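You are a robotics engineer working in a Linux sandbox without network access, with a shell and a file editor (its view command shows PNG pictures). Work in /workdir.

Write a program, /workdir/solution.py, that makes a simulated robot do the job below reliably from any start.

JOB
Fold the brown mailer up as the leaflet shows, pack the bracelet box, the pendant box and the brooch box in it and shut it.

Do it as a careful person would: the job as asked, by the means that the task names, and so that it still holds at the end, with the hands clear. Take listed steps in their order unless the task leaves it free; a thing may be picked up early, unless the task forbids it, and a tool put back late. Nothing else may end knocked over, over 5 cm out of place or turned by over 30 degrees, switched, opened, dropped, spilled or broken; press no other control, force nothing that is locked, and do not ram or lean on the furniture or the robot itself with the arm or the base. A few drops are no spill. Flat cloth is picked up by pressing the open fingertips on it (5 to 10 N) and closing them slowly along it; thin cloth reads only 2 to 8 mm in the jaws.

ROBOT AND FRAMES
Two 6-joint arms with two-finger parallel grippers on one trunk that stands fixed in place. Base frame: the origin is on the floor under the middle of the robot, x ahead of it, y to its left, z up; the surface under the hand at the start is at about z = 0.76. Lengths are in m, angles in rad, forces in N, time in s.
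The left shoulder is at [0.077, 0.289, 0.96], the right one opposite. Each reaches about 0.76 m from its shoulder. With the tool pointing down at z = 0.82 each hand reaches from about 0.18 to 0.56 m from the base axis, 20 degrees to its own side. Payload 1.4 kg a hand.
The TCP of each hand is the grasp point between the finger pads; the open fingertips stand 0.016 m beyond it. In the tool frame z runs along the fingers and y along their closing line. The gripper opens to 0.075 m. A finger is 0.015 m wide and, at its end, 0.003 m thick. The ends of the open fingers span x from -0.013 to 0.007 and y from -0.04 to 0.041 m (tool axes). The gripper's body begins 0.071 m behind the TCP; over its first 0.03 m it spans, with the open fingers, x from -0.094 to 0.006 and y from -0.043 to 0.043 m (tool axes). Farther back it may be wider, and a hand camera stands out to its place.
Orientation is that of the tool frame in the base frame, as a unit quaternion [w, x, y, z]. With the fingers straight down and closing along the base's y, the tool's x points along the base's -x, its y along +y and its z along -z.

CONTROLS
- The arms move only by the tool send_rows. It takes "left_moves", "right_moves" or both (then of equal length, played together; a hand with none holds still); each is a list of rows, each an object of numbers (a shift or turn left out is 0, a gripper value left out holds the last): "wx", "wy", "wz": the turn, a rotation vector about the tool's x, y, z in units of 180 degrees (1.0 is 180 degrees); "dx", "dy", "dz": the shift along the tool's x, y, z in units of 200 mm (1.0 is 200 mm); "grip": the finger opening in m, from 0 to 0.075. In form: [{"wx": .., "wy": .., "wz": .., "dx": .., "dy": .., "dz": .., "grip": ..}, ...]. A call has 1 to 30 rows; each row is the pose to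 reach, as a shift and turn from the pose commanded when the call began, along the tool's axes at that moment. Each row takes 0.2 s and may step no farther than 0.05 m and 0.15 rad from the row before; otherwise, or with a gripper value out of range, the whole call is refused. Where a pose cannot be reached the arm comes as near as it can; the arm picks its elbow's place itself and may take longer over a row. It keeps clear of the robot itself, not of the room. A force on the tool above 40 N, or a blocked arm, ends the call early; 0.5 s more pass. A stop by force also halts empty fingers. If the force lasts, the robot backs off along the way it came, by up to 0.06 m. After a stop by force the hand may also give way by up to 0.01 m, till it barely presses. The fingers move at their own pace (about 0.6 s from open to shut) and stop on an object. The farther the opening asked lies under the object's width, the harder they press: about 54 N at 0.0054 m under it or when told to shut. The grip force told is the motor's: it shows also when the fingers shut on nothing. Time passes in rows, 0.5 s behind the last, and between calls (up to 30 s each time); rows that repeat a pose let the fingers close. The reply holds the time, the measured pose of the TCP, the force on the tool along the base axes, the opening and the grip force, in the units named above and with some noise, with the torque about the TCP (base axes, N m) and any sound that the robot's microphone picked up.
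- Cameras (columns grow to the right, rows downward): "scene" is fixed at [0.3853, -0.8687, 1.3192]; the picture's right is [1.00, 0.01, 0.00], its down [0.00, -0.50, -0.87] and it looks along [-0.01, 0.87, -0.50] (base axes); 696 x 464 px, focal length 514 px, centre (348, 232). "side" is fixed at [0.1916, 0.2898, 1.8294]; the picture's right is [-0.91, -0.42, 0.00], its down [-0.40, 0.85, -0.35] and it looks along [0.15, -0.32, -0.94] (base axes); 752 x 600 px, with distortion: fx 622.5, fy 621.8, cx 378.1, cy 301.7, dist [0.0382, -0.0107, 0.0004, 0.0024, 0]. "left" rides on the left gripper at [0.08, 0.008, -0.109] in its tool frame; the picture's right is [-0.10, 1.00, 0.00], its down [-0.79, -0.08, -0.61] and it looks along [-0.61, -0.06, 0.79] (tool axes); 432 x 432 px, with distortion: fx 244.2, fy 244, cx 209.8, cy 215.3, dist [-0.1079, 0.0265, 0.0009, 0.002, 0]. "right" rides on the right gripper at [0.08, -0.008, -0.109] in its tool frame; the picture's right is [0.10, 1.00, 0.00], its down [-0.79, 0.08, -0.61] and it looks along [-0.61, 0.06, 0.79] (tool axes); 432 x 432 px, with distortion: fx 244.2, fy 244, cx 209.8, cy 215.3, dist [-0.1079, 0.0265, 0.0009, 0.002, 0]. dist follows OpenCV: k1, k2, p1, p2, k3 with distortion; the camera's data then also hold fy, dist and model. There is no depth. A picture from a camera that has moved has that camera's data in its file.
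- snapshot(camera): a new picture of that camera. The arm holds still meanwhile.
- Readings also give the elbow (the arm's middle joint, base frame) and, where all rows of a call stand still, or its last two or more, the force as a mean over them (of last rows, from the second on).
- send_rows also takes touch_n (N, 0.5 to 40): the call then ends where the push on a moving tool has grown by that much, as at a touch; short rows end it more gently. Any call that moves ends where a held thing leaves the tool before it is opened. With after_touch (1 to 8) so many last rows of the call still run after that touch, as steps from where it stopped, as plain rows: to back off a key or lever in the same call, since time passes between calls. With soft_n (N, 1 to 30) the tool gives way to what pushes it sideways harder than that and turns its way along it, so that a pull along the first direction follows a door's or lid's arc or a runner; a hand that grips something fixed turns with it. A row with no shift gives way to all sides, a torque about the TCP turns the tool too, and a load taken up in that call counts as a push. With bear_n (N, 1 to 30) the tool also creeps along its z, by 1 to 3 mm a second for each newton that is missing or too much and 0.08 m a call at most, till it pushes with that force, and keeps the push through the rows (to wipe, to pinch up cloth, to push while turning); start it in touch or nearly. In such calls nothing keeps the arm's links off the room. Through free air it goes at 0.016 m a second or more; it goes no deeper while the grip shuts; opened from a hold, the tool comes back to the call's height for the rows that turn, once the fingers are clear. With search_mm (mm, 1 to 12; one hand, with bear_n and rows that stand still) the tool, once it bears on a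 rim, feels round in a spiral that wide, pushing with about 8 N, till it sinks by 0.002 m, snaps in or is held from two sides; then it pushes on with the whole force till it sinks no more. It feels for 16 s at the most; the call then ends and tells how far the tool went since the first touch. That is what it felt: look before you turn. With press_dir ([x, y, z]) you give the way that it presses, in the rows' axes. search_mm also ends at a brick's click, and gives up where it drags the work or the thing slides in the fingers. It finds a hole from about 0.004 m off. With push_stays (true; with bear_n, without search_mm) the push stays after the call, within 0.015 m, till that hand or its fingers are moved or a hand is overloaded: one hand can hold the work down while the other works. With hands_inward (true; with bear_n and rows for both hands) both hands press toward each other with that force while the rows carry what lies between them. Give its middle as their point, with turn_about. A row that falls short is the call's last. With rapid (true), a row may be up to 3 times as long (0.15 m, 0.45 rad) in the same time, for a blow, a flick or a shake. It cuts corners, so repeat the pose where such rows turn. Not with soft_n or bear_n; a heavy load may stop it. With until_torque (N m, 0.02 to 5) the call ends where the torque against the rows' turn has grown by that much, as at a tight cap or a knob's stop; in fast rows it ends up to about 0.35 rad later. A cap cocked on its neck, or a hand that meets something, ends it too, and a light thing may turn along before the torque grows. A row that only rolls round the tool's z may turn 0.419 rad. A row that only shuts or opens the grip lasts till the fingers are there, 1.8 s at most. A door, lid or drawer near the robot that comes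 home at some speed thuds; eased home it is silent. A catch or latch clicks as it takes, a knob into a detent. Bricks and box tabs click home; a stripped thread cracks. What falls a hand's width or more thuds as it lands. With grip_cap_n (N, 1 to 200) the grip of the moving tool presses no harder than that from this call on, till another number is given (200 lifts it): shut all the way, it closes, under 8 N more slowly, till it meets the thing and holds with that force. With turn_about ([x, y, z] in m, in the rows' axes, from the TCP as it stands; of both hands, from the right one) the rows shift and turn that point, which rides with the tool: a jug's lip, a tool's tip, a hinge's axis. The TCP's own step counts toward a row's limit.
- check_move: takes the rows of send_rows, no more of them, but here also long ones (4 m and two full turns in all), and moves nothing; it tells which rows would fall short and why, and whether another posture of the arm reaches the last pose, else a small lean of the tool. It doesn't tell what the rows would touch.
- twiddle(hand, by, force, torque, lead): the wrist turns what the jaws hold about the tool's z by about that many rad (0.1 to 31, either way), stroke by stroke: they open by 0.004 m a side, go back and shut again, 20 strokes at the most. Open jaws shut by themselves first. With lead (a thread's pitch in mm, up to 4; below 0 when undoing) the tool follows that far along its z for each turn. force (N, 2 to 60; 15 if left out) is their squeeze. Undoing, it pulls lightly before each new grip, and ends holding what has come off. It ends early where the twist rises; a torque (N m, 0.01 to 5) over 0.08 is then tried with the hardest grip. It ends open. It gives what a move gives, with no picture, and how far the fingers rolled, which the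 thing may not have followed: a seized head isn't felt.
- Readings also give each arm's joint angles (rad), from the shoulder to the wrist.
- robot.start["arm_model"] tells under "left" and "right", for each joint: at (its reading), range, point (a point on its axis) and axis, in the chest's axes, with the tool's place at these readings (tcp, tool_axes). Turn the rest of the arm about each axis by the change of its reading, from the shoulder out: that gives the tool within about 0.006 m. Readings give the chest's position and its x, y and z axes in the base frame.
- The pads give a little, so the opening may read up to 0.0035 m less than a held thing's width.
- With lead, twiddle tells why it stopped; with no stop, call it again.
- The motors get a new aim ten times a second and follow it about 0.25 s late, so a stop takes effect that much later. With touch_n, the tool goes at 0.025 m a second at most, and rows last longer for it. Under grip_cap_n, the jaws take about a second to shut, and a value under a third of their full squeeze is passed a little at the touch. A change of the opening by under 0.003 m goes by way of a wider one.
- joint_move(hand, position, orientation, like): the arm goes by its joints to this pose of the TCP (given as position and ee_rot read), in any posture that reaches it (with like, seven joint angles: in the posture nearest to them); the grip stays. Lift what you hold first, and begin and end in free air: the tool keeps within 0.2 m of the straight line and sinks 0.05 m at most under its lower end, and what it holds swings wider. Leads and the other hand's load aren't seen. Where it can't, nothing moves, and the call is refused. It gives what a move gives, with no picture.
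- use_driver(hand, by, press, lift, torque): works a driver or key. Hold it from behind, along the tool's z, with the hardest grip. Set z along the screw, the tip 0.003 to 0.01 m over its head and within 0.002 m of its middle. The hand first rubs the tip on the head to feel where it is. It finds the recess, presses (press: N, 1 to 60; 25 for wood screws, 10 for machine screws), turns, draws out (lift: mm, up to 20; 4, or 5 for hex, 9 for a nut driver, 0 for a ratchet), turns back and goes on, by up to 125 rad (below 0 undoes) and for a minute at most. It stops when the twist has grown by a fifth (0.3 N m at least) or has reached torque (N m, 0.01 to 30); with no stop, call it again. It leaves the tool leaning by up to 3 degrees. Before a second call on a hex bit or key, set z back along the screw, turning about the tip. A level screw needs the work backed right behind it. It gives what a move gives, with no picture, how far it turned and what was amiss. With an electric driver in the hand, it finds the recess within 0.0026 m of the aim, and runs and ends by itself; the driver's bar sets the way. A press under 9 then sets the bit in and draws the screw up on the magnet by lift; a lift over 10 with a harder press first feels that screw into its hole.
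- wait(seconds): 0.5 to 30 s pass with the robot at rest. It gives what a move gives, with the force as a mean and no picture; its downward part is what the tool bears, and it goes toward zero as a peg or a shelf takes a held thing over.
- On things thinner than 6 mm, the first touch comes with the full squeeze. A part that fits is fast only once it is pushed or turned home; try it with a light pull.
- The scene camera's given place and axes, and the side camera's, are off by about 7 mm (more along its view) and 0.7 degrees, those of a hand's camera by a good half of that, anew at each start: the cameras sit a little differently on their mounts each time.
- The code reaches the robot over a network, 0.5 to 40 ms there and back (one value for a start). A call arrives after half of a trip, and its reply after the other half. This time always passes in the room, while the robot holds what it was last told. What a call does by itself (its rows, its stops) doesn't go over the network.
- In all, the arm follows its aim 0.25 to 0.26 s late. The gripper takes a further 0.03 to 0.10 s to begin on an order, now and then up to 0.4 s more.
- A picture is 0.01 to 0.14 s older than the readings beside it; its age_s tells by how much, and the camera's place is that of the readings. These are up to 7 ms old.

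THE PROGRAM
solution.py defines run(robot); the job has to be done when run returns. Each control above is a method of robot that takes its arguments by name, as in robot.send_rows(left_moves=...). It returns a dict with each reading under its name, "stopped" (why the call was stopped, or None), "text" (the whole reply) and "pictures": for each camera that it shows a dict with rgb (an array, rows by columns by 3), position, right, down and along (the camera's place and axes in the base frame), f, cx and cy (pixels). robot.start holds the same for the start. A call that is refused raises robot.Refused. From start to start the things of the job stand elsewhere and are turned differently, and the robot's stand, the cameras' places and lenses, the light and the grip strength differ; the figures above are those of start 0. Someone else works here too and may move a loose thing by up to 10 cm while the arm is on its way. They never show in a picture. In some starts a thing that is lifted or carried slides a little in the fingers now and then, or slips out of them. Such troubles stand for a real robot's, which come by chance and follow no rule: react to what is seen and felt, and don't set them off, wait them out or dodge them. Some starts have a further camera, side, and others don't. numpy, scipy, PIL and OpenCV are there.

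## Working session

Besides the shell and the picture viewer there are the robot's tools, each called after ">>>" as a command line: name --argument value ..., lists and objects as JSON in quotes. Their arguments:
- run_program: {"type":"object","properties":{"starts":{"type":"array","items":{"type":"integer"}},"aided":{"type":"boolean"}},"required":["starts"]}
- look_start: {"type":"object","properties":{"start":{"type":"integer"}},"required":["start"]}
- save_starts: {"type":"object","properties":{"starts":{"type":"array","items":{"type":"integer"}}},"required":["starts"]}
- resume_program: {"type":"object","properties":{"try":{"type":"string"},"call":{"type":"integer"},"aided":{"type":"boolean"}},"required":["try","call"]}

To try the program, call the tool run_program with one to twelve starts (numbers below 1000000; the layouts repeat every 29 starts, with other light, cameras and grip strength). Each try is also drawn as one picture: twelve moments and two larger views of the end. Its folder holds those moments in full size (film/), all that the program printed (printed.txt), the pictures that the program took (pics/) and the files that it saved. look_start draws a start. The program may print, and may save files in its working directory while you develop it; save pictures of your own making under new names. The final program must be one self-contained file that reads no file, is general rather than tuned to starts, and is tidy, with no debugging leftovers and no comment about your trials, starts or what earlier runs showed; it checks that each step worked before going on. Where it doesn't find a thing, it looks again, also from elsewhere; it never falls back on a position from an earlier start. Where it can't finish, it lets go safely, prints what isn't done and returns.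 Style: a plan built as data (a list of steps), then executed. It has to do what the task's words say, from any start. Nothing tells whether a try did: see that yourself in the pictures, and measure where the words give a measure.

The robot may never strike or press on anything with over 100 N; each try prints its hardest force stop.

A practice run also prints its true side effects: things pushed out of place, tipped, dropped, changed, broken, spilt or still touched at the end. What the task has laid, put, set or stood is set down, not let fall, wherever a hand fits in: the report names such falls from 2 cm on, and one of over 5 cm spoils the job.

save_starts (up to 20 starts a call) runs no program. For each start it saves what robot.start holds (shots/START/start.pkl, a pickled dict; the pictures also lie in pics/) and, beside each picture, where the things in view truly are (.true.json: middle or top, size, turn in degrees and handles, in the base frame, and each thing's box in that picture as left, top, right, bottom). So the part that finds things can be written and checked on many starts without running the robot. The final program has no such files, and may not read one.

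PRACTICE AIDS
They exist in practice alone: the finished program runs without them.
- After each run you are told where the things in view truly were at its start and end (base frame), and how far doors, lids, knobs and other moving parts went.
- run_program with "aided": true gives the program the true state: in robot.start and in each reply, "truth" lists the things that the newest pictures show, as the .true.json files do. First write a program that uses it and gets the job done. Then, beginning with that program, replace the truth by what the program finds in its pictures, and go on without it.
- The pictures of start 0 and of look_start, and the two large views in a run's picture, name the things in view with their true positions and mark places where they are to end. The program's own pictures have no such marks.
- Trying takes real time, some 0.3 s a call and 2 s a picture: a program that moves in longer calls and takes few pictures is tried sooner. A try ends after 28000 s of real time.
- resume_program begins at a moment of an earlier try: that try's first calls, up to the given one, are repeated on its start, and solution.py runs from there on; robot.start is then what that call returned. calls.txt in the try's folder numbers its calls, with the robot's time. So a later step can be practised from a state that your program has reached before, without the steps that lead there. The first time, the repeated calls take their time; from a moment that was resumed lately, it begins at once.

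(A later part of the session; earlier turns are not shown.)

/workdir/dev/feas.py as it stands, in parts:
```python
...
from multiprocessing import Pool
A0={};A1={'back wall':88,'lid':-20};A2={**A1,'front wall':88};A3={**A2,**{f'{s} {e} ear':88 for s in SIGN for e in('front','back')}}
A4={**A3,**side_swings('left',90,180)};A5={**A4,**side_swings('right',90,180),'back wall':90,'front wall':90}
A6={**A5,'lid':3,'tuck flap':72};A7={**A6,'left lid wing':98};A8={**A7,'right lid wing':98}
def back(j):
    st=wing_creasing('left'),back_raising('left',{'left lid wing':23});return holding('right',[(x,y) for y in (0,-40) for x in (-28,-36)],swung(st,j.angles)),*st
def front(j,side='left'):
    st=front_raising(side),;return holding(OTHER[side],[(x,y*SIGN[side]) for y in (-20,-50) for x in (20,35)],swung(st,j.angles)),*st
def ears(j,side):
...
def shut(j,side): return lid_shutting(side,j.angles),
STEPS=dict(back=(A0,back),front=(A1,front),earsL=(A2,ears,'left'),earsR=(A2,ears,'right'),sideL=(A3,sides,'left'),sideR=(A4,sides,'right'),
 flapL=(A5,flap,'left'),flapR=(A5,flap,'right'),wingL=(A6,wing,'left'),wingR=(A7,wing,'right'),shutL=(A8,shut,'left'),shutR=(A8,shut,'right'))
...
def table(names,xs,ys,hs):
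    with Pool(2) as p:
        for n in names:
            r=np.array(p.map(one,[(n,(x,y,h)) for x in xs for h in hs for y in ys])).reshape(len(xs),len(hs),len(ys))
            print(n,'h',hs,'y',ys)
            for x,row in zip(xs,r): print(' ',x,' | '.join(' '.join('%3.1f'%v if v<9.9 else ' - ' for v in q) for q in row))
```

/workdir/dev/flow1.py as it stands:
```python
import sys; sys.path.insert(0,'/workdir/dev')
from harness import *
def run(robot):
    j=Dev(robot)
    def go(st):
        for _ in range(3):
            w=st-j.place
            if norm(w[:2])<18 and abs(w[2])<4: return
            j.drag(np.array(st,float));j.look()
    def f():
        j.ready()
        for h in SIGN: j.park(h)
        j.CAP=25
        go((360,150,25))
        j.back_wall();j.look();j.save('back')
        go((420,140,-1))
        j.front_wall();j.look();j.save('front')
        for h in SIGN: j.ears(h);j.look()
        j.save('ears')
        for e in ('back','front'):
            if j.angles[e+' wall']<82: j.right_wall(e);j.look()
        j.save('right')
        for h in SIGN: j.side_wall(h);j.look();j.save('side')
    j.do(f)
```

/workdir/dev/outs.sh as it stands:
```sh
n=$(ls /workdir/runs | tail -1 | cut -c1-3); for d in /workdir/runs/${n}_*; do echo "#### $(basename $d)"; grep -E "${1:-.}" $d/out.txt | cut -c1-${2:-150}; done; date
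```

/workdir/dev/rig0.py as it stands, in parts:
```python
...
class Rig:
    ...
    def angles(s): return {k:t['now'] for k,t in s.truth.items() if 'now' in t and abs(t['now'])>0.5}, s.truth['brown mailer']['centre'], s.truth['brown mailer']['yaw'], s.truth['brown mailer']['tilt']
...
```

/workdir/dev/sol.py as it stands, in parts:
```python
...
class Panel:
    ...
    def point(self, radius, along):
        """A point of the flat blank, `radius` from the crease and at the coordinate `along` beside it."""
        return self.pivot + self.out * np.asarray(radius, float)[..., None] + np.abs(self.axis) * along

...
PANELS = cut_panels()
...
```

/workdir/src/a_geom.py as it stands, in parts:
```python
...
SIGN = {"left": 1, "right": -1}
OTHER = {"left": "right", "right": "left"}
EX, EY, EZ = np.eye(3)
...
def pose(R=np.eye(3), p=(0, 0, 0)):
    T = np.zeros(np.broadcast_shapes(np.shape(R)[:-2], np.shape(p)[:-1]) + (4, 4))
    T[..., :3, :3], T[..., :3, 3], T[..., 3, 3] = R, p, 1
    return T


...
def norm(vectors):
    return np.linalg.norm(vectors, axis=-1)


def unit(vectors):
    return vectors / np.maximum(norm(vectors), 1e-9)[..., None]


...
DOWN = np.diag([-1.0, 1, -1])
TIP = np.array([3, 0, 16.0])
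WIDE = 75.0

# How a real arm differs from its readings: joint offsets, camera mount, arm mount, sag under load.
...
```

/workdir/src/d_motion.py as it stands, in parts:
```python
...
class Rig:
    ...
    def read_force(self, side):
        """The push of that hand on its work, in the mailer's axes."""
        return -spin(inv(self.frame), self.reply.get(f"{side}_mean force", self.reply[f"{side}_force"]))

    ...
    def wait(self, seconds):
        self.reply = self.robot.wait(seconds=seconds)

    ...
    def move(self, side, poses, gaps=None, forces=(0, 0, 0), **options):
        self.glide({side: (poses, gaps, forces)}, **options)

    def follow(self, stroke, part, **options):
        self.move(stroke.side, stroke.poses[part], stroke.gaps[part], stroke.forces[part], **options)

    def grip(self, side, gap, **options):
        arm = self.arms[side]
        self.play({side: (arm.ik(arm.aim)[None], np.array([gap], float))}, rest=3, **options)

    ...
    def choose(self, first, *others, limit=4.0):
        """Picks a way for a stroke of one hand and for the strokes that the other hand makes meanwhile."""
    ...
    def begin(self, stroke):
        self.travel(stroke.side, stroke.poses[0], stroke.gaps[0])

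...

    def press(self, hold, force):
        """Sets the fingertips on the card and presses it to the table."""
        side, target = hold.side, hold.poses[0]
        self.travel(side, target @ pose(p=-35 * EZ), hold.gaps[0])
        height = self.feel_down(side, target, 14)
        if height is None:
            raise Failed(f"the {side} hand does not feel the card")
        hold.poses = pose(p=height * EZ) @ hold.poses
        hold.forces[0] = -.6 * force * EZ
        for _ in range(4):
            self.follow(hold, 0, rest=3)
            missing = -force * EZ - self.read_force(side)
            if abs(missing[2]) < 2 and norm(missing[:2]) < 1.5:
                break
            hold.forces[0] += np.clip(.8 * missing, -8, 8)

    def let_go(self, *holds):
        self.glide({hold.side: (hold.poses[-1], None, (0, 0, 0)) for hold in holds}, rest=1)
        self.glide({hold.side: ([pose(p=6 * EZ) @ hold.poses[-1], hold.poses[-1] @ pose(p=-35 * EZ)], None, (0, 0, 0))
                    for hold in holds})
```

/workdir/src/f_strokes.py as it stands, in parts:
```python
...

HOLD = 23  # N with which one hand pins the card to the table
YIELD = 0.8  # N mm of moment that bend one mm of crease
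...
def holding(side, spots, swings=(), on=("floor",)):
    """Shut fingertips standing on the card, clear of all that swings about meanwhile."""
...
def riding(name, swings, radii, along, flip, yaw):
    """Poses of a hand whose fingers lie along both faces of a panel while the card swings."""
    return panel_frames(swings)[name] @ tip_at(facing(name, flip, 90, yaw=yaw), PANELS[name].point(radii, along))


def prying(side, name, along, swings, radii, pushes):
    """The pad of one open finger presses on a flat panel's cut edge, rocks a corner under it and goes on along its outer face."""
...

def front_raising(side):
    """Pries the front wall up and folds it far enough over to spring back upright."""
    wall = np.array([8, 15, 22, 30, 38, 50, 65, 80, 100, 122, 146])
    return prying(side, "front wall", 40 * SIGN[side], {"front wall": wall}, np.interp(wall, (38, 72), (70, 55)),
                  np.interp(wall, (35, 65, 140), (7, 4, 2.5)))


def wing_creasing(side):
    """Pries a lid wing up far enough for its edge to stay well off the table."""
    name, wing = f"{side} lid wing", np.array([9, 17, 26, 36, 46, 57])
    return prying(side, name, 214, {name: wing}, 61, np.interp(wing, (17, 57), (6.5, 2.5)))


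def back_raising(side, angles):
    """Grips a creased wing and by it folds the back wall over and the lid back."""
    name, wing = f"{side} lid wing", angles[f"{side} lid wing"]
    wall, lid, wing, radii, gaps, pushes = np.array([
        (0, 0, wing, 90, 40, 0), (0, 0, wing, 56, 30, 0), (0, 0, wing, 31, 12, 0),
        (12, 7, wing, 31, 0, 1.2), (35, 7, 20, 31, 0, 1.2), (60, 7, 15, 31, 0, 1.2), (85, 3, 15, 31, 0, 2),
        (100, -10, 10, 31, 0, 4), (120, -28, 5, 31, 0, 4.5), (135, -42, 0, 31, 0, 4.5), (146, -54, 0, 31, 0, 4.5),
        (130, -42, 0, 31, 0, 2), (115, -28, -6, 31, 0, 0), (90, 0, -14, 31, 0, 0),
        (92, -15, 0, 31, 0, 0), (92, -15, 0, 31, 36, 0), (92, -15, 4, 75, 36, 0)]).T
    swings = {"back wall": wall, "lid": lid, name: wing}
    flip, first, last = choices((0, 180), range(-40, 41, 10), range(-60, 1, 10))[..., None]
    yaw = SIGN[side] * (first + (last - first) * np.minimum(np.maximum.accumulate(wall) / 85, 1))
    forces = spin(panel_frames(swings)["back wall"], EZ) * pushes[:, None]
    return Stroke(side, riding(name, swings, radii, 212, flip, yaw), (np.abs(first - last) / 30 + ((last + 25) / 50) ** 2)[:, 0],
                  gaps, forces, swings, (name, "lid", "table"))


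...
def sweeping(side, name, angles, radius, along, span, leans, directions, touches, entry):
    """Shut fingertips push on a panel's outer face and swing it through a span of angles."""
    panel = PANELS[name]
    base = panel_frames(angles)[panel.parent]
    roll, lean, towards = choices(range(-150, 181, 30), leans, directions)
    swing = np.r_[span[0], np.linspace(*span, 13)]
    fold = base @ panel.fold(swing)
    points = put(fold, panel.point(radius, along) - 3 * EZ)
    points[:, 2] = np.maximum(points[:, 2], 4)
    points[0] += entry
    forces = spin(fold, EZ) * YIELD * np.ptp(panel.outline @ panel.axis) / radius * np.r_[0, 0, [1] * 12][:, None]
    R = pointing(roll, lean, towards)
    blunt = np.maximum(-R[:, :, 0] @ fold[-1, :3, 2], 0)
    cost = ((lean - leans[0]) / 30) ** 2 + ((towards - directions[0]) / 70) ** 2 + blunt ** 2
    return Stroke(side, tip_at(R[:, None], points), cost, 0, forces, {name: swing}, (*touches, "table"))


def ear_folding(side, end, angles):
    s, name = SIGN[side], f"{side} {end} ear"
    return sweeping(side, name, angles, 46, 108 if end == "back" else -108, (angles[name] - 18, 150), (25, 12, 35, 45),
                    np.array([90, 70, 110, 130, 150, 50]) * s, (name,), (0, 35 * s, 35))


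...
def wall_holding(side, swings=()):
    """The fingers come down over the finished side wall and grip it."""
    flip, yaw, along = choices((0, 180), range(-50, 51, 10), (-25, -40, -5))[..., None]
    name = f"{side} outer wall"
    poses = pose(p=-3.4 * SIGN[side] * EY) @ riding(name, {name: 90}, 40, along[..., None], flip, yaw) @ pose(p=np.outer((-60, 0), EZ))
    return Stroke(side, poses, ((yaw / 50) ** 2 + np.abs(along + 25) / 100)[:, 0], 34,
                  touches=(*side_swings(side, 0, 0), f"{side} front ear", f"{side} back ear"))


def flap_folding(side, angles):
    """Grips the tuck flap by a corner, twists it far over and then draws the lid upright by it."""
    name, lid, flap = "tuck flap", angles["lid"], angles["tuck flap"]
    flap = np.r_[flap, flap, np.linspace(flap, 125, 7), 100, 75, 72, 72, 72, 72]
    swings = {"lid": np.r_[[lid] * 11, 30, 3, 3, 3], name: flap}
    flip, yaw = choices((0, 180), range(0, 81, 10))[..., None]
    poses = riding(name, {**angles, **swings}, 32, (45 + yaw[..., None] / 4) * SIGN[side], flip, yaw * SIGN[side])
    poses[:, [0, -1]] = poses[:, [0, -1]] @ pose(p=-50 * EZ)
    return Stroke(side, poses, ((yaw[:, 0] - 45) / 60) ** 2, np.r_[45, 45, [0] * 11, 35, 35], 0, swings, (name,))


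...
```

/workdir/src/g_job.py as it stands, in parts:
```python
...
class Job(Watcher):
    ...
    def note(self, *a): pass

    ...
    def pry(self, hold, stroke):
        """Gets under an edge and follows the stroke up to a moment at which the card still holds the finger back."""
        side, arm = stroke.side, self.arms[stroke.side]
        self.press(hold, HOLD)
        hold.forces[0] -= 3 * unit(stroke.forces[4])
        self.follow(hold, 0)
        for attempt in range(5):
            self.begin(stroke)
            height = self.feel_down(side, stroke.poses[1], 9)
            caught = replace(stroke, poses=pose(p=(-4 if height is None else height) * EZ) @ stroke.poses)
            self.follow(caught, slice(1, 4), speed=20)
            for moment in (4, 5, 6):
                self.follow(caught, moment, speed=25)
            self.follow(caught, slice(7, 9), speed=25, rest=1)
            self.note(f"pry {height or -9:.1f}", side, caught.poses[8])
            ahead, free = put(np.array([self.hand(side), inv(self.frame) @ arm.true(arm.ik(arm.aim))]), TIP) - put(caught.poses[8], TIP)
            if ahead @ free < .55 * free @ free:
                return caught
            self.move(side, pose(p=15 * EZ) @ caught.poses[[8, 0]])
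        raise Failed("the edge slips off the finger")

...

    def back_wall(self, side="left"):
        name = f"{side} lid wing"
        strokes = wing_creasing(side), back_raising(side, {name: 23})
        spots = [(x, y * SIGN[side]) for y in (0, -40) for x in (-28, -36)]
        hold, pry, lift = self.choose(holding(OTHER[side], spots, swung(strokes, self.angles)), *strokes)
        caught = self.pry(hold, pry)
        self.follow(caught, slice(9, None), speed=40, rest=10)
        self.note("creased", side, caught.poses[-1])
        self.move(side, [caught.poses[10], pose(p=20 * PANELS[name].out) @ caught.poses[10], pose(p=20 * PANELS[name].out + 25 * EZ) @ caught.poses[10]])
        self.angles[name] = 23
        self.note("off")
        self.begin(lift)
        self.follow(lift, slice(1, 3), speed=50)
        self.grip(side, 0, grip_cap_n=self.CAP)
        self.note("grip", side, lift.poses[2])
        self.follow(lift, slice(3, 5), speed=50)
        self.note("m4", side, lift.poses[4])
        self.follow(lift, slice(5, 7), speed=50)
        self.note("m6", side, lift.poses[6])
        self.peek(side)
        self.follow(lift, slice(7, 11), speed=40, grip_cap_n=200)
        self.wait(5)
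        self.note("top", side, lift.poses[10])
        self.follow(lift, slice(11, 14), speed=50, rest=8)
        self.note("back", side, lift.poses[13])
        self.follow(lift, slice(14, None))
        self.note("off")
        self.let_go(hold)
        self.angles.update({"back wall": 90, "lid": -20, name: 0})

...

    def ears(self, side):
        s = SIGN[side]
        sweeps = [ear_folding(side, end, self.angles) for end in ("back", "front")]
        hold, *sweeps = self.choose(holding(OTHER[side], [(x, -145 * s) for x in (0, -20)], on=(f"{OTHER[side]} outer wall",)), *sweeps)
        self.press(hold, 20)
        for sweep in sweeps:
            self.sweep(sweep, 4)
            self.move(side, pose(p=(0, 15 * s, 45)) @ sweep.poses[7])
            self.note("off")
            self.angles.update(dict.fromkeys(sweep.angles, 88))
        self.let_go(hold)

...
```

>>> run_program --starts '[12,27]' --aided true

```text
start 12: the program ran to its end; ended at 93 s after 44 calls; force stops 1, the hardest at 45 N; side effects: sample mailer is still touched; sample mailer front is still touched; sample mailer left front ear is still touched; picture: runs/039_start12/film.png
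truly, at the start (base frame, m): brown mailer middle [0.434, 0.144, 0.761], turned -91.0 degrees; bracelet box middle [0.386, -0.273, 0.769], turned -25.0 degrees; brown mailer inside top [0.438, 0.144, 0.763], turned -91.0 degrees; pendant box middle [0.545, -0.133, 0.769], turned -148.0 degrees; brooch box middle [0.679, -0.099, 0.769], turned 42.0 degrees; brown mailer front wall middle [0.332, 0.145, 0.761], turned to 0.0 degrees (shut 90.0, open 0.0); brown mailer right front ear middle [0.331, 0.01, 0.761], turned to -0.0 degrees (shut 90.0, open 0.0); brown mailer right inner wall middle [0.431, -0.078, 0.761], turned to 0.0 degrees (shut 90.0, open 0.0); brown mailer right wall top middle [0.432, -0.039, 0.761], turned to 0.0 degrees (shut 90.0, open 0.0); brown mailer left front ear middle [0.335, 0.28, 0.761], turned to -0.0 degrees (shut 90.0, open 0.0); brown mailer right outer wall middle [0.432, 0.0, 0.761], turned to 0.0 degrees (shut 90.0, open 0.0); brown mailer left outer wall middle [0.435, 0.288, 0.761], turned to 0.0 degrees (shut 90.0, open 0.0); brown mailer back wall middle [0.536, 0.142, 0.761], turned to -0.0 degrees (shut 90.0, open 0.0); brown mailer left wall top middle [0.436, 0.326, 0.761], turned to 0.0 degrees (shut 90.0, open 0.0); brown mailer right back ear middle [0.533, 0.007, 0.761], turned to 0.0 degrees (shut 90.0, open 0.0); brown mailer left inner wall middle [0.436, 0.365, 0.761], turned to 0.0 degrees (shut 90.0, open 0.0)
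truly, at the end (base frame, m): brown mailer middle [0.439, 0.143, 0.761], turned -91.0 degrees; bracelet box middle [0.386, -0.273, 0.769], turned -25.0 degrees; brown mailer inside top [0.443, 0.142, 0.763], turned -91.0 degrees; pendant box middle [0.545, -0.133, 0.769], turned -148.0 degrees; brooch box middle [0.679, -0.099, 0.769], turned 42.0 degrees; brown mailer front wall middle [0.405, 0.143, 0.776], turned to 156.2 degrees (shut 90.0, open 0.0); brown mailer back wall middle [0.541, 0.14, 0.761], turned to 0.0 degrees (shut 90.0, open 0.0); brown mailer left front ear middle [0.396, 0.264, 0.799], turned to -58.5 degrees (shut 90.0, open 0.0); brown mailer left outer wall middle [0.442, 0.286, 0.762], turned to 0.2 degrees (shut 90.0, open 0.0); brown mailer right front ear middle [0.39, 0.025, 0.8], turned to -63.1 degrees (shut 90.0, open 0.0); brown mailer right outer wall middle [0.436, -0.001, 0.761], turned to 0.0 degrees (shut 90.0, open 0.0); brown mailer right back ear middle [0.537, 0.005, 0.762], turned to 0.2 degrees (shut 90.0, open 0.0); brown mailer left back ear middle [0.543, 0.275, 0.762], turned to 0.1 degrees (shut 90.0, open 0.0); brown mailer left wall top middle [0.443, 0.325, 0.762], turned to -0.0 degrees (shut 90.0, open 0.0); brown mailer right wall top middle [0.435, -0.04, 0.762], turned to 0.0 degrees (shut 90.0, open 0.0); brown mailer lid middle [0.642, 0.138, 0.762], turned to 0.0 degrees (shut 90.0, open 0.0)
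truly, parts that move: brown mailer front wall turns from 90 (shut) to 0 (open) degrees: 0 at the start, 0 to 156.6 on the way, 156.2 at the end; brown mailer right front ear turns from 90 (shut) to 0 (open) degrees: -0 at the start, -63.2 to -0 on the way, -63.1 at the end; brown mailer right inner wall turns from 90 (shut) to 0 (open) degrees: 0 at the start, 0 to 0 on the way, -0 at the end; brown mailer right wall top turns from 90 (shut) to 0 (open) degrees: 0 at the start, 0 to 0 on the way, 0 at the end; brown mailer left front ear turns from 90 (shut) to 0 (open) degrees: -0 at the start, -59.3 to -0 on the way, -58.5 at the end; brown mailer right outer wall turns from 90 (shut) to 0 (open) degrees: 0 at the start, 0 to 0.3 on the way, 0 at the end; brown mailer left outer wall turns from 90 (shut) to 0 (open) degrees: 0 at the start, 0 to 0.2 on the way, 0.2 at the end; brown mailer back wall turns from 90 (shut) to 0 (open) degrees: -0 at the start, -0 to 1.2 on the way, 0 at the end

start 27: the program ran to its end; ended at 85 s after 41 calls; force stops 1, the hardest at 41 N; side effects: sample mailer is still touched; sample mailer front is still touched; picture: runs/039_start27/film.png
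truly, at the start (base frame, m): brown mailer middle [0.421, 0.142, 0.761], turned -94.0 degrees; bracelet box middle [0.236, -0.221, 0.769], turned -96.0 degrees; brown mailer inside top [0.425, 0.142, 0.763], turned -94.0 degrees; pendant box middle [0.34, -0.196, 0.769], turned -116.0 degrees; brooch box middle [0.554, -0.189, 0.769], turned -12.0 degrees; brown mailer front wall middle [0.32, 0.148, 0.761], turned to 0.0 degrees (shut 90.0, open 0.0); brown mailer right front ear middle [0.312, 0.014, 0.761], turned to -0.0 degrees (shut 90.0, open 0.0); brown mailer right outer wall middle [0.412, -0.002, 0.761], turned to 0.0 degrees (shut 90.0, open 0.0); brown mailer right wall top middle [0.409, -0.041, 0.761], turned to 0.0 degrees (shut 90.0, open 0.0); brown mailer left front ear middle [0.329, 0.283, 0.761], turned to -0.0 degrees (shut 90.0, open 0.0); brown mailer right inner wall middle [0.407, -0.079, 0.761], turned to 0.0 degrees (shut 90.0, open 0.0); brown mailer back wall middle [0.523, 0.135, 0.761], turned to -0.0 degrees (shut 90.0, open 0.0); brown mailer left outer wall middle [0.43, 0.285, 0.761], turned to 0.0 degrees (shut 90.0, open 0.0); brown mailer right back ear middle [0.513, 0.001, 0.761], turned to 0.0 degrees (shut 90.0, open 0.0); brown mailer left wall top middle [0.433, 0.324, 0.761], turned to 0.0 degrees (shut 90.0, open 0.0); brown mailer left back ear middle [0.53, 0.27, 0.761], turned to 0.0 degrees (shut 90.0, open 0.0)
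truly, at the end (base frame, m): brown mailer middle [0.429, 0.142, 0.761], turned -96.0 degrees; bracelet box middle [0.236, -0.221, 0.769], turned -96.0 degrees; brown mailer inside top [0.433, 0.141, 0.763], turned -96.0 degrees; pendant box middle [0.34, -0.196, 0.769], turned -116.0 degrees; brooch box middle [0.554, -0.189, 0.769], turned -12.0 degrees; brown mailer front wall middle [0.395, 0.145, 0.776], turned to 155.5 degrees (shut 90.0, open 0.0); brown mailer back wall middle [0.531, 0.131, 0.762], turned to 0.0 degrees (shut 90.0, open 0.0); brown mailer left front ear middle [0.395, 0.265, 0.8], turned to -60.9 degrees (shut 90.0, open 0.0); brown mailer left outer wall middle [0.444, 0.285, 0.762], turned to 0.2 degrees (shut 90.0, open 0.0); brown mailer right front ear middle [0.371, 0.029, 0.8], turned to -63.0 degrees (shut 90.0, open 0.0); brown mailer right outer wall middle [0.414, -0.002, 0.762], turned to 0.0 degrees (shut 90.0, open 0.0); brown mailer right back ear middle [0.515, -0.003, 0.762], turned to 0.0 degrees (shut 90.0, open 0.0); brown mailer left wall top middle [0.448, 0.324, 0.762], turned to -0.0 degrees (shut 90.0, open 0.0); brown mailer left back ear middle [0.543, 0.266, 0.762], turned to 0.1 degrees (shut 90.0, open 0.0); brown mailer right wall top middle [0.41, -0.04, 0.762], turned to -0.0 degrees (shut 90.0, open 0.0); brown mailer lid middle [0.63, 0.121, 0.762], turned to -0.0 degrees (shut 90.0, open 0.0)
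truly, parts that move: brown mailer front wall turns from 90 (shut) to 0 (open) degrees: 0 at the start, 0 to 158.3 on the way, 155.5 at the end; brown mailer right front ear turns from 90 (shut) to 0 (open) degrees: -0 at the start, -68.4 to -0 on the way, -63 at the end; brown mailer right outer wall turns from 90 (shut) to 0 (open) degrees: 0 at the start, 0 to 0.6 on the way, 0 at the end; brown mailer right wall top turns from 90 (shut) to 0 (open) degrees: 0 at the start, 0 to 0 on the way, -0 at the end; brown mailer left front ear turns from 90 (shut) to 0 (open) degrees: -0 at the start, -60.9 to -0 on the way, -60.9 at the end; brown mailer right inner wall turns from 90 (shut) to 0 (open) degrees: 0 at the start, 0 to 0 on the way, -0 at the end; brown mailer back wall turns from 90 (shut) to 0 (open) degrees: -0 at the start, -0 to 2.2 on the way, 0 at the end; brown mailer left outer wall turns from 90 (shut) to 0 (open) degrees: 0 at the start, 0 to 0.4 on the way, 0.2 at the end
```

```bash
cd /workdir && sh dev/outs.sh '.' 170 | grep -v 'look$'
```

```text
#### 039_start12
  plan 0.00 0.43 r r90 l40 t-80 @[ 35 -20   4] | l r90 l6 t-180 @[-118   30    3]
20 pry -0.8 l tip[-83 33 49] F[1 0 1] lag[30.6 2.2 17.4] fw=0.9
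30 pry -1.1 l tip[-109 32 33] F[6 1 3] lag[5.1 1.1 1.6] fw=13.4 bw=1.2 e4 TILT 1
32 w140 l tip[1 31 54] F[3 0 -7] lag[0.1 0 0.1] fw=137.8 rfe=-5.7 lfe=-5.7 bw=0.0 off[0.9 0.5 -0.7]
34 rest fw=79.6 rfe=-1.0 lfe=-1.0 off[1 0.5 -0.7]
36 w148 l tip[6 32 46] F[ 3 -2 -13] lag[0.4 1.8 -0.5] fw=146.3 rfe=-26.0 lfe=-26.0 off[0.8 0.5 -0.8]
38 rest fw=86.7 rfe=-12.2 lfe=-12.2 off[0.8 0.5 -0.7]
40 w156 l tip[9 33 36] F[ 0 1 -13] lag[-0.5 2.1 -3.4] fw=156.5 rfe=-62.2 lfe=-59.3 off[0.8 0.6 -0.8]
42 rest fw=92.9 rfe=-34.0 lfe=-31.9 off[0.7 0.7 -0.8]
44 STOP stopped in row 12 (left hand): the force on the tool passed its limit [-1.6, 0.8, 9.4] [-0.7, -1.2, 3.2] fw=156.2 rfe=-63.1 lfe=-58.5 off[5.1 -1.3 -0.7]
FAILED 44 an arm was stopped: stopped in row 12 (left hand): the force on the tool passed its limit at 45 N (the reading ['follow', 'move', 'glide']
end clock 92 real 220 cpu 2
#### 039_start27
  plan 0.00 0.26 r r45 l28 t-100 @[ 35 -20   4] | l r90 l6 t-180 @[-118   30    3]
21 pry -1.3 l tip[-84 35 47] F[0 1 0] lag[29.5 4.2 16] fw=0.8 off[1.5 0.5 -0.5]
32 pry -1.5 l tip[-105 34 35] F[3 0 4] lag[8.8 2.6 4.4] fw=13.5 bw=2.2 off[3.5 1.9 -1.5] e7 TILT 2
34 w140 l tip[1 32 53] F[3 1 -6] lag[0.6 1 -0.3] fw=135.5 rfe=-1.9 lfe=-1.9 bw=0.0 off[3.9 2.1 -1.7]
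35 w148 l tip[6 32 45] F[ 3 -1 -13] lag[-0.1 0.9 -1.4] fw=144.3 rfe=-20.4 lfe=-20.4 off[3.9 2.1 -1.7]
36 w156 l tip[9 32 36] F[ 1 0 -16] lag[-0.8 1.2 -3.2] fw=154.0 rfe=-53.5 lfe=-53.5 off[3.8 2.2 -1.7]
37 w164 l tip[8 33 26] F[ 6 1 -29] lag[-5.5 2.3 -5.4] fw=158.3 rfe=-68.1 lfe=-60.4 off[3.9 2.3 -1.7]
38 held 1 l tip[8 33 26] F[ 6 0 -28] lag[-5.5 2.3 -5.4] off[3.9 2.2 -1.8]
39 rest fw=92.2 rfe=-36.0 lfe=-31.7 off[3.9 2.2 -1.8]
40 rest10 off[3.9 2.3 -1.8]
41 STOP stopped in row 24 (left hand): the force on the tool passed its limit [0.0, 0.5, 5.3] [-1.3, -0.8, 2.7] fw=155.6 rfe=-63.1 lfe=-60.9 off[8.1 0.7 -2.2]
FAILED 41 an arm was stopped: stopped in row 24 (left hand): the force on the tool passed its limit at 41 N (the reading ['follow', 'move', 'glide']
end clock 86 real 197 cpu 2
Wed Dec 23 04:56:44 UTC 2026
```

```bash
cd /workdir && python3 - <<'E'
p='src/f_strokes.py';s=open(p).read()
s=s.replace('HOLD = 23','HOLD = 18')
s=s.replace('''PANELS[name].point(radii, along))


def prying''','''PANELS[name].point(radii, along), PAD)


def prying''')
s=s.replace('''    wall = np.array([8, 15, 22, 30, 38, 50, 65, 80, 100, 122, 146])
    return prying(side, "front wall", 40 * SIGN[side], {"front wall": wall}, np.interp(wall, (38, 72), (70, 55)),
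                  np.interp(wall, (35, 65, 140), (7, 4, 2.5)))
''','''    wall = np.array([8, 15, 22, 30, 38, 50, 65, 80, 100, 122, 140, 156])
    stroke = prying(side, "front wall", 40 * SIGN[side], {"front wall": wall}, np.interp(wall, (38, 72), (70, 59)),
                    np.interp(wall, (35, 65, 140), (7, 4, 2.5)))
    stroke.forces[-2:, 2] = -6, -15
    return stroke
''')
a=s.index('        (0, 0, wing, 90, 40, 0)');b=s.index('    swings = {"back wall": wall')
s=s[:a]+'''        (0, 0, wing, 110, 40, 0), (0, 0, wing, 76, 30, 0), (0, 0, wing, 50, 12, 0),
        (12, 7, wing, 50, 0, 1.2), (35, 7, 20, 50, 0, 1.2), (60, 7, 15, 50, 0, 1.2), (85, 3, 15, 50, 0, 2),
        (105, -12, 10, 50, 0, 3), (125, -30, 5, 50, 0, 4), (140, -44, 0, 50, 0, 6), (154, -57, 0, 50, 0, 12),
        (135, -40, 0, 50, 0, 3), (115, -18, -6, 50, 0, 0), (94, 14, -14, 50, 0, 0),
        (95, -8, 0, 50, 0, 0), (95, -8, 0, 50, 36, 0), (95, -8, 4, 95, 36, 0)]).T
'''+s[b:]
s=s.replace('''46, 108 if end == "back" else -108, (angles[name] - 18, 150)''','''46, 76 if end == "back" else -76, (angles[name] - 18, 153)''')
s=s.replace("points[:, 2] = np.maximum(points[:, 2], 4)","points[:, 2] = np.maximum(points[:, 2], 11)")
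s=s.replace("{name: 90}, 40, along","{name: 90}, 60, along").replace("{**angles, **swings}, 32, (45","{**angles, **swings}, 46, (58")
open(p,'w').write(s)
p='src/a_geom.py';s=open(p).read()
s=s.replace("TIP = np.array([3, 0, 16.0])\n","TIP = np.array([3, 0, 16.0])\nPAD = np.array([2, 0, -4.0])\n");open(p,'w').write(s)
p='src/d_motion.py';s=open(p).read()
a=s.index('        for _ in range(4):\n            self.follow(hold, 0, rest=3)');b=s.index('    def let_go')
s=s[:a]+'''        self.bear(hold, 0, -force * EZ + sideways)

    def bear(self, stroke, moment, force):
        """Corrects a stroke's push at one moment until the arm feels that force."""
        for _ in range(5):
            self.follow(stroke, moment, speed=40, rest=2)
            missing = force - self.read_force(stroke.side)
            if abs(missing[2]) < 2 and norm(missing[:2]) < 1.5:
                break
            stroke.forces[moment] += np.clip(.8 * missing, -6, 6)

'''+s[b:]
s=s.replace("def press(self, hold, force):","def press(self, hold, force, sideways=0):")
open(p,'w').write(s)
p='src/g_job.py';s=open(p).read()
s=s.replace('''        self.press(hold, HOLD)
        hold.forces[0] -= 3 * unit(stroke.forces[4])
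        self.follow(hold, 0)
''','''        self.press(hold, HOLD, -3 * unit(stroke.forces[4]))
''')
a=s.index('    def back_wall');b=s.index('    def ears')
s=s[:a]+'''    def crease_wing(self, side="left"):
        name, pry = f"{side} lid wing", wing_creasing(side)
        spots = [(x, y * SIGN[side]) for x in (170, 150, 115, 90, 50) for y in (0, -40)]
        hold, pry = self.choose(holding(OTHER[side], spots, on=("lid", "back wall", "floor")), pry)
        caught = self.pry(hold, pry)
        self.follow(caught, slice(9, None), speed=40, rest=10)
        self.note("creased", side, caught.poses[-1])
        self.move(side, pose(p=np.outer((0, 20, 20), PANELS[name].out) + np.outer((0, 0, 25), EZ)) @ caught.poses[10])
        self.angles[name] = 22
        self.let_go(hold)
        self.note("off")

    def back_wall(self, side="left"):
        name, lift = f"{side} lid wing", back_raising(side, self.angles)
        spots = [(x, y * SIGN[side]) for y in (0, -40) for x in (-28, -38, -48)]
        hold, lift = self.choose(holding(OTHER[side], spots, lift.angles), lift)
        self.begin(lift)
        self.press(hold, HOLD)
        self.follow(lift, slice(1, 3), speed=50)
        self.grip(side, 0, grip_cap_n=25)
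        self.note("grip", side, lift.poses[2])
        self.follow(lift, slice(3, 7), speed=50)
        self.note("m6", side, lift.poses[6])
        self.follow(lift, slice(7, 10), speed=50, grip_cap_n=200)
        self.note("m9", side, lift.poses[9])
        self.bear(lift, 10, (-1, 0, -18))
        self.wait(5)
        self.note("top", side, lift.poses[10])
        self.follow(lift, slice(11, 14), speed=50, rest=8)
        self.note("back", side, lift.poses[13])
        self.follow(lift, slice(14, None))
        self.note("off")
        self.let_go(hold)
        self.angles.update({"back wall": 90, "lid": -10, name: 0, "left back ear": -30, "right back ear": -30})

    def front_wall(self, side="left"):
        pry = front_raising(side)
        spots = [(x, y * SIGN[side]) for y in (0, -20, -50) for x in (28, 40)]
        hold, pry = self.choose(holding(OTHER[side], spots, pry.angles), pry)
        caught = self.pry(hold, pry)
        self.follow(caught, slice(9, -1), speed=40)
        self.bear(caught, -1, (3, 0, -20))
        self.wait(5)
        self.note("top", side, caught.poses[-1])
        self.move(side, [*caught.poses[:13:-1], pose(p=30 * EZ) @ caught.poses[14]])
        self.note("off")
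        self.let_go(hold)
        self.angles.update({"front wall": 92, "left front ear": -30, "right front ear": -30})

'''+s[b:]
s=s.replace("self.press(hold, 20)","self.press(hold, 14)")
open(p,'w').write(s)
p='dev/flow1.py';s=open(p).read()
s=s.replace("j.back_wall();","j.crease_wing();j.back_wall();").replace("        j.CAP=25\n","").replace("<82","<0")
open(p,'w').write(s)
p='dev/feas.py';s=open(p).read()
a=s.index('def back(j)');b=s.index('def front')
s=s[:a]+'''def crease(j): return holding('right',[(x,y) for x in (170,150,115,90,50) for y in (0,-40)],on=("lid", "back wall", "floor")),wing_creasing('left')
def back(j):
    st=back_raising('left',{'left lid wing':23});return holding('right',[(x,y) for y in (0,-40) for x in (-28,-38,-48)],st.angles),st
'''+s[b:]
s=s.replace("STEPS=dict(","STEPS=dict(crease=(A0,crease),").replace("A1={'back wall':88,'lid':-20};A2={**A1,'front wall':88}","A1={'back wall':90,'lid':-10,'left back ear':-30,'right back ear':-30};A2={**A1,'front wall':92,'left front ear':-30,'right front ear':-30}").replace("for y in (-20,-50) for x in (20,35)","for y in (0,-20,-50) for x in (28,40)")
open(p,'w').write(s)
E
sh dev/build.sh; cp dev/flow1.py solution.py; cd dev; cat > /tmp/f.py <<'E'
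from feas import *
table(['crease','back'],(340,360,380),(110,150),(20,28))
table(['front','earsL','earsR','sideL','sideR'],(420,),(110,150),(-4,4))
E
time PYTHONPATH=$PYTHONPATH:. python3 /tmp/f.py; cd ..; python3 dev/try.py 24 | tail -22
```

```text
crease h (20, 28) y (110, 150)
  340 0.2 0.3 | 0.2 0.3
  360 0.2 0.3 | 0.3 0.3
  380 0.3 2.0 | 0.3 0.4
back h (20, 28) y (110, 150)
  340 0.9 1.7 | 2.6 2.3
  360 0.8 1.5 | 2.1 2.2
  380 0.8 1.5 | 0.9 0.8
front h (-4, 4) y (110, 150)
  420 0.8 0.6 | 4.1 2.2
earsL h (-4, 4) y (110, 150)
  420 0.6 0.6 | 0.6 0.6
earsR h (-4, 4) y (110, 150)
  420 1.0 0.9 | 1.3 1.3
sideL h (-4, 4) y (110, 150)
  420 0.7 0.7 | 0.8 0.7
sideR h (-4, 4) y (110, 150)
  420 0.6 0.6 | 0.7 0.6
  plan 0.04 0.17 l r-89 l15 t-79 @[-11 173   3] | r r-89 l15 t81 @[  -5 -167    3]
  plan 0.00 0.33 r r135 l40 t-140 @[170   0   4] | l r-0 l6 t90 @[218 140   3]
  plan 0.55 1.72 r r90 l28 t180 @[-28   0   4] | l r-0 l68 t90 @[211 148  22]
== state 54 back clock 107 real 4
  plan 0.06 0.22 l r-96 l15 t-146 @[ 29 161   3] | r r84 l15 t134 @[  -6 -177    3]
  plan 0.12 0.75 r r90 l40 t-100 @[ 28 -20   4] | l r90 l6 t-180 @[-118   30    3]
== state 93 front clock 181 real 7
  plan 0.01 0.57 r r135 l0 t-180 @[   0 -145    3] | l r90 l35 t130 @[103 134  11] | l r60 l35 t90 @[-102  134   12]
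  plan 0.07 1.04 l r90 l15 t60 @[  0 145   3] | r r-60 l45 t-130 @[ 103 -134   11] | r r-0 l25 t-110 @[-102 -134   12]
== state 135 ears clock 283 real 11
== state 135 right clock 283 real 11
  plan 0.00 0.72 r r-45 l15 t-120 @[-20 -30   3] | l r-0 l6 t90 @[ -3 236   3] | l r2 l22 t154 @[ -2 223  73]
FAILED 151 there is no room for the hands ['side_wall', 'choose', 'choose']
end clock 321 real 12 cpu 12
 robot time 321
real	0m25.094s
user	0m40.801s
sys	0m7.364s
```

```bash
cd /workdir && sed -i 's/(360,150,25)/(368,135,23)/; s/(420,140,-1)/(420,140,-3)/' dev/flow1.py && cp dev/flow1.py solution.py
```

```text
(no output)
```

>>> run_program --starts '[24,10]' --aided true

```text
start 24: the program ran to its end; ended at 139 s after 92 calls; force stops 0; side effects: sample mailer lid is still touched; picture: runs/040_start24/film.png
truly, at the start (base frame, m): brown mailer middle [0.396, 0.149, 0.761], turned -69.0 degrees; bracelet box middle [0.24, -0.19, 0.769], turned 79.0 degrees; brown mailer inside top [0.399, 0.151, 0.763], turned -69.0 degrees; pendant box middle [0.34, -0.249, 0.769], turned 52.0 degrees; brooch box middle [0.554, -0.144, 0.769], turned -35.0 degrees; brown mailer front wall middle [0.3, 0.114, 0.761], turned to 0.0 degrees (shut 90.0, open 0.0); brown mailer right front ear middle [0.349, -0.012, 0.761], turned to -0.0 degrees (shut 90.0, open 0.0); brown mailer left front ear middle [0.254, 0.241, 0.761], turned to -0.0 degrees (shut 90.0, open 0.0); brown mailer right outer wall middle [0.446, 0.015, 0.761], turned to 0.0 degrees (shut 90.0, open 0.0); brown mailer left outer wall middle [0.345, 0.284, 0.761], turned to 0.0 degrees (shut 90.0, open 0.0); brown mailer right wall top middle [0.46, -0.022, 0.761], turned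 to 0.0 degrees (shut 90.0, open 0.0); brown mailer left wall top middle [0.331, 0.321, 0.761], turned to 0.0 degrees (shut 90.0, open 0.0); brown mailer right inner wall middle [0.473, -0.058, 0.761], turned to 0.0 degrees (shut 90.0, open 0.0); brown mailer back wall middle [0.491, 0.185, 0.761], turned to -0.0 degrees (shut 90.0, open 0.0); brown mailer left inner wall middle [0.318, 0.357, 0.761], turned to 0.0 degrees (shut 90.0, open 0.0); brown mailer right back ear middle [0.537, 0.058, 0.761], turned to 0.0 degrees (shut 90.0, open 0.0)
truly, at the end (base frame, m): brown mailer middle [0.374, 0.137, 0.762], turned -68.0 degrees; bracelet box middle [0.24, -0.19, 0.769], turned 79.0 degrees; brown mailer inside top [0.377, 0.139, 0.763], turned -68.0 degrees; pendant box middle [0.34, -0.249, 0.769], turned 52.0 degrees; brooch box middle [0.554, -0.144, 0.769], turned -35.0 degrees; brown mailer lid middle [0.562, 0.212, 0.761], turned to 0.0 degrees (shut 90.0, open 0.0); brown mailer back wall middle [0.469, 0.175, 0.761], turned to -0.0 degrees (shut 90.0, open 0.0); brown mailer left lid wing middle [0.517, 0.327, 0.762], turned to 0.1 degrees (shut 90.0, open 0.0); brown mailer right lid wing middle [0.608, 0.097, 0.762], turned to 0.1 degrees (shut 90.0, open 0.0); brown mailer left back ear middle [0.417, 0.3, 0.762], turned to 0.1 degrees (shut 90.0, open 0.0); brown mailer tuck flap middle [0.652, 0.248, 0.761], turned to 0.0 degrees (shut 90.0, open 0.0); brown mailer right back ear middle [0.517, 0.049, 0.762], turned to 0.1 degrees (shut 90.0, open 0.0); brown mailer left outer wall middle [0.32, 0.271, 0.762], turned to 0.0 degrees (shut 90.0, open 0.0); brown mailer right outer wall middle [0.427, 0.003, 0.762], turned to -0.0 degrees (shut 90.0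, open 0.0); brown mailer left wall top middle [0.306, 0.307, 0.762], turned to 0.4 degrees (shut 90.0, open 0.0); brown mailer left inner wall middle [0.292, 0.343, 0.762], turned to -0.0 degrees (shut 90.0, open 0.0)
truly, parts that move: brown mailer front wall turns from 90 (shut) to 0 (open) degrees: 0 at the start, 0 to 0.1 on the way, 0.1 at the end; brown mailer right front ear turns from 90 (shut) to 0 (open) degrees: -0 at the start, -0 to -0 on the way, 0 at the end; brown mailer left front ear turns from 90 (shut) to 0 (open) degrees: -0 at the start, -0 to -0 on the way, 0 at the end; brown mailer right outer wall turns from 90 (shut) to 0 (open) degrees: 0 at the start, -0.1 to 0 on the way, -0 at the end; brown mailer left outer wall turns from 90 (shut) to 0 (open) degrees: 0 at the start, 0 to 0 on the way, 0 at the end; brown mailer right wall top turns from 90 (shut) to 0 (open) degrees: 0 at the start, 0 to 0.6 on the way, 0.6 at the end; brown mailer left wall top turns from 90 (shut) to 0 (open) degrees: 0 at the start, 0 to 0.4 on the way, 0.4 at the end; brown mailer right inner wall turns from 90 (shut) to 0 (open) degrees: 0 at the start, 0 to 0 on the way, -0 at the end

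start 10: the program ran to its end; ended at 489 s after 271 calls; force stops 0; side effects: sample mailer is still touched; picture: runs/040_start10/film.png
truly, at the start (base frame, m): brown mailer middle [0.388, 0.163, 0.761], turned -64.0 degrees; bracelet box middle [0.306, -0.15, 0.769], turned 144.0 degrees; brown mailer inside top [0.392, 0.165, 0.763], turned -64.0 degrees; pendant box middle [0.476, -0.173, 0.769], turned -97.0 degrees; brooch box middle [0.612, -0.091, 0.769], turned 83.0 degrees; brown mailer front wall middle [0.296, 0.119, 0.761], turned to 0.0 degrees (shut 90.0, open 0.0); brown mailer left front ear middle [0.239, 0.241, 0.761], turned to -0.0 degrees (shut 90.0, open 0.0); brown mailer right front ear middle [0.355, -0.002, 0.761], turned to -0.0 degrees (shut 90.0, open 0.0); brown mailer left outer wall middle [0.326, 0.293, 0.761], turned to 0.0 degrees (shut 90.0, open 0.0); brown mailer right outer wall middle [0.45, 0.033, 0.761], turned to 0.0 degrees (shut 90.0, open 0.0); brown mailer back wall middle [0.48, 0.207, 0.761], turned to -0.0 degrees (shut 90.0, open 0.0); brown mailer left wall top middle [0.309, 0.328, 0.761], turned to 0.0 degrees (shut 90.0, open 0.0); brown mailer right wall top middle [0.467, -0.002, 0.761], turned to 0.0 degrees (shut 90.0, open 0.0); brown mailer right inner wall middle [0.484, -0.036, 0.761], turned to 0.0 degrees (shut 90.0, open 0.0); brown mailer left back ear middle [0.421, 0.328, 0.761], turned to 0.0 degrees (shut 90.0, open 0.0); brown mailer left inner wall middle [0.293, 0.363, 0.761], turned to 0.0 degrees (shut 90.0, open 0.0)
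truly, at the end (base frame, m): brown mailer middle [0.417, 0.137, 0.761], turned -90.0 degrees; bracelet box middle [0.306, -0.15, 0.769], turned 144.0 degrees; brown mailer inside top [0.421, 0.137, 0.763], turned -90.0 degrees; pendant box middle [0.476, -0.174, 0.769], turned -97.0 degrees; brooch box middle [0.612, -0.091, 0.769], turned 83.0 degrees; brown mailer left outer wall middle [0.417, 0.255, 0.796], turned to 74.9 degrees (shut 90.0, open 0.0); brown mailer back wall middle [0.52, 0.138, 0.761], turned to 0.0 degrees (shut 90.0, open 0.0); brown mailer left wall top middle [0.416, 0.265, 0.834], turned to 1.4 degrees (shut 90.0, open 0.0); brown mailer front wall middle [0.316, 0.137, 0.762], turned to 0.0 degrees (shut 90.0, open 0.0); brown mailer left inner wall middle [0.416, 0.273, 0.871], turned to 1.4 degrees (shut 90.0, open 0.0); brown mailer left back ear middle [0.517, 0.273, 0.762], turned to 0.0 degrees (shut 90.0, open 0.0); brown mailer left front ear middle [0.316, 0.272, 0.762], turned to 0.0 degrees (shut 90.0, open 0.0); brown mailer right outer wall middle [0.418, 0.019, 0.796], turned to 72.9 degrees (shut 90.0, open 0.0); brown mailer right wall top middle [0.418, 0.007, 0.833], turned to 1.4 degrees (shut 90.0, open 0.0); brown mailer right back ear middle [0.519, 0.003, 0.762], turned to 0.0 degrees (shut 90.0, open 0.0); brown mailer right inner wall middle [0.418, -0.002, 0.87], turned to 1.4 degrees (shut 90.0, open 0.0)
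truly, parts that move: brown mailer front wall turns from 90 (shut) to 0 (open) degrees: 0 at the start, 0 to 13.7 on the way, 0 at the end; brown mailer left front ear turns from 90 (shut) to 0 (open) degrees: -0 at the start, -0 to -0 on the way, 0 at the end; brown mailer right front ear turns from 90 (shut) to 0 (open) degrees: -0 at the start, -0 to 0.1 on the way, 0 at the end; brown mailer left outer wall turns from 90 (shut) to 0 (open) degrees: 0 at the start, 0 to 134.4 on the way, 74.9 at the end; brown mailer right outer wall turns from 90 (shut) to 0 (open) degrees: 0 at the start, 0 to 130.4 on the way, 72.9 at the end; brown mailer back wall turns from 90 (shut) to 0 (open) degrees: -0 at the start, -0 to -0 on the way, 0 at the end; brown mailer left wall top turns from 90 (shut) to 0 (open) degrees: 0 at the start, -1.6 to 9.5 on the way, 1.4 at the end; brown mailer right wall top turns from 90 (shut) to 0 (open) degrees: 0 at the start, -0.7 to 9 on the way, 1.4 at the end
```

```bash
cd /workdir && sh dev/outs.sh '.' 170 | grep -v 'look$'
```

```text
#### 040_start10
  plan 0.05 0.18 l r-91 l15 t-61 @[ -4 165   3] | r r-91 l15 t99 @[  -7 -175    3]
17 dragged off[4 1.7 0.3]
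  plan 0.00 0.33 r r135 l40 t-160 @[170   0   4] | l r-0 l6 t90 @[218 140   3]
40 pry -0.8 l tip[215 132 27] F[0 -6 0] lag[-2.3 -1.8 -2.3] llw=12.8 off[1.3 0.3 0]
41 creased l tip[218 102 67] F[1 0 0] lag[0.2 -6.8 3.3] llw=0.1 off[1.4 0.3 0]
44 off off[1 0.2 0]
  plan 0.00 1.17 r r135 l28 t180 @[-28   0   4] | l r-0 l68 t90 @[211 148  22]
54 grip l tip[210 124 11] F[-1 0 1] gap 0.0 lag[-1.2 0.1 -1.2] off[2.4 0.3 0]
55 m6 l tip[58 126 135] F[-2 -2 -1] lag[-8.5 -2.8 -1.3] off[2.3 0.4 0]
56 m9 l tip[-14 134 101] F[-1 0 -1] lag[-19.9 4.8 -9.8] off[2.3 0.4 0]
62 top l tip[-72 188 46] F[0 0 0] lag[-66.8 58 -50.1] off[2.3 0.4 0]
63 back l tip[49 128 135] F[1 0 0] lag[-0.1 -1.2 -0.2] off[2.3 0.4 0]
64 off off[2.3 0.4 0]
== state 71 back clock 130 real 225
  plan 0.06 0.21 l r-96 l15 t-46 @[ 28 165   3] | r r84 l15 t114 @[  -8 -173    3]
88 dragged lwt=0.8 off[-18.4 0.5 6.7]
  plan 0.04 0.17 l r88 l15 t-82 @[  9 169   3] | r r88 l15 t98 @[   0 -171    3]
108 dragged off[-13.7 0.6 4.5]
  plan 0.04 0.17 l r89 l15 t-101 @[  6 170   3] | r r89 l15 t99 @[   0 -170    3]
127 dragged off[-9.2 -1.7 3.4]
  plan 0.23 0.72 r r45 l28 t-100 @[ 28 -20   4] | l r-90 l6 t-180 @[-118   36    3]
147 pry 0.1 l tip[-111 37 32] F[5 -1 4] lag[1.8 0.4 1.1] fw=13.7
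154 top l tip[-34 54 10] F[0 1 -16] lag[-42.2 17.3 -29.7] fw=0.0
155 off
== state 162 front clock 278 real 469
  plan 0.00 0.00 r r-0 l0 t-180 @[   0 -145    3] | l r90 l25 t90 @[ 76 148  11] | l r90 l25 t90 @[-76 148  11]
173 top l tip[74 65 24] F[0 0 0] lag[-1.7 -0.5 -0.8]
175 off
178 top l tip[-78 64 24] F[0 0 0] lag[-1.8 -1.1 -1]
180 off
  plan 0.00 0.00 l r-90 l0 t-180 @[  0 145   3] | r r-60 l25 t-90 @[  76 -148   11] | r r-60 l25 t-90 @[ -76 -148   11]
196 top r tip[75 -65 25] F[1 0 0] lag[-0.6 0.3 -0.2]
198 off
201 top r tip[-77 -66 26] F[0 0 0] lag[-0.6 -0.8 0.8]
203 off
== state 210 ears clock 374 real 597
== state 210 right clock 374 real 597
  plan 0.00 0.05 r r-45 l15 t-120 @[  0 -30   3] | l r-0 l6 t90 @[ -3 236   3] | l r-0 l10 t90 @[ -3 223  74]
227 pry -0.6 l tip[-5 224 31] F[0 -3 1] lag[-2.2 -6.6 0] low=5.5 lwt=4.3 liw=4.0
228 m12 l tip[-5 202 83] F[0 0 1] lag[-2.3 -6.7 -0.6] low=24.1 lwt=9.5 liw=8.6
229 m15 l tip[-4 108 140] F[-2 -1 1] lag[-1 -3.1 0.4] low=74.4 lwt=7.2 liw=6.5
230 mNone l tip[-2 27 84] F[0 1 -4] lag[0.2 -5.8 6.3] low=132.3 lwt=-1.4 liw=-2.6
232 look low=50.2 lwt=0.1 liw=0.3
  plan 0.00 0.00 l r-0 l10 t90 @[ -3 231  75]
234 m5 l tip[-3 133 117] F[-1 0 0] lag[-0.5 0.2 -0.4] low=92.9
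235 m8 l tip[-4 92 87] F[0 -1 -1] lag[-1.1 0.2 0.8] low=117.0 lwt=1.3
236 m11 l tip[-4 91 41] F[0 -2 -3] lag[-0.9 -0.9 1] low=134.4
237 mNone l tip[-4 104 27] F[-1 -1 -1] lag[-1.5 -0.4 1.3] low=115.5 lwt=0.1
238 grip l tip[-4 106 27] F[0 0 -1] gap 6.0 lag[-1.2 0.8 1.3] low=109.6 lwt=1.0
240 open l tip[-4 108 27] F[0 -1 -1] low=125.0
241 look low=103.3 liw=1.2
248 look low=75.0
== state 248 side clock 445 real 712
  plan 0.00 0.17 l r0 l15 t40 @[ 0 30  3] | r r-0 l6 t-90 @[ -15 -236    3] | r r-0 l11 t-117 @[  -3 -223   74]
264 pry -1.1 r tip[-15 -225 34] F[0 2 0] lag[-0.4 6.9 2] row=6.0 rwt=4.3 riw=3.9
265 m12 r tip[-14 -204 84] F[1 1 0] lag[1.8 4.2 1.7] row=23.5 rwt=9.0 riw=8.2
266 m15 r tip[-15 -109 140] F[1 2 0] lag[0.4 1.7 1.4] row=73.1 rwt=7.4 riw=6.7
267 mNone r tip[-13 -27 84] F[-1 -1 -2] lag[2.2 5.5 7.3] row=130.1 rwt=-0.5 riw=-1.7
269 look row=49.2 riw=0.2
  plan 0.00 0.03 r r-0 l11 t-117 @[  -3 -233   73]
FAILED 271 an arm was stopped: out of reach ['side_wall', 'begin', 'travel']
end clock 489 real 784 cpu 19
#### 040_start24
  plan 0.04 0.17 l r-90 l15 t-100 @[ -8 169   3] | r r-90 l15 t80 @[  -5 -171    3]
17 dragged off[2.8 1.4 -1.2]
  plan 0.00 0.33 r r135 l40 t-160 @[170   0   4] | l r-0 l6 t90 @[218 140   3]
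43 pry -2.8 l tip[212 119 32] F[-1 0 2] lag[-5.2 -14.2 4.2] off[1.9 0.4 0.1]
54 pry -2.2 l tip[214 118 34] F[1 -1 2] lag[-3.6 -15.7 5.8] off[1.9 0.4 0.1]
66 pry -2.6 l tip[213 118 33] F[0 0 0] lag[-4.7 -15.3 4.8] off[1.9 0.4 0.1]
78 pry -2.4 l tip[212 119 34] F[0 0 0] lag[-5.7 -14.8 5.4] off[1.9 0.4 0.1]
91 pry -2.7 l tip[212 118 33] F[0 0 0] lag[-5.1 -15.3 5] off[1.9 0.4 0.1]
FAILED 92 the edge slips off the finger ['crease_wing', 'pry']
end clock 139 real 246 cpu 4
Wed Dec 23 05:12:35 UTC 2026
```

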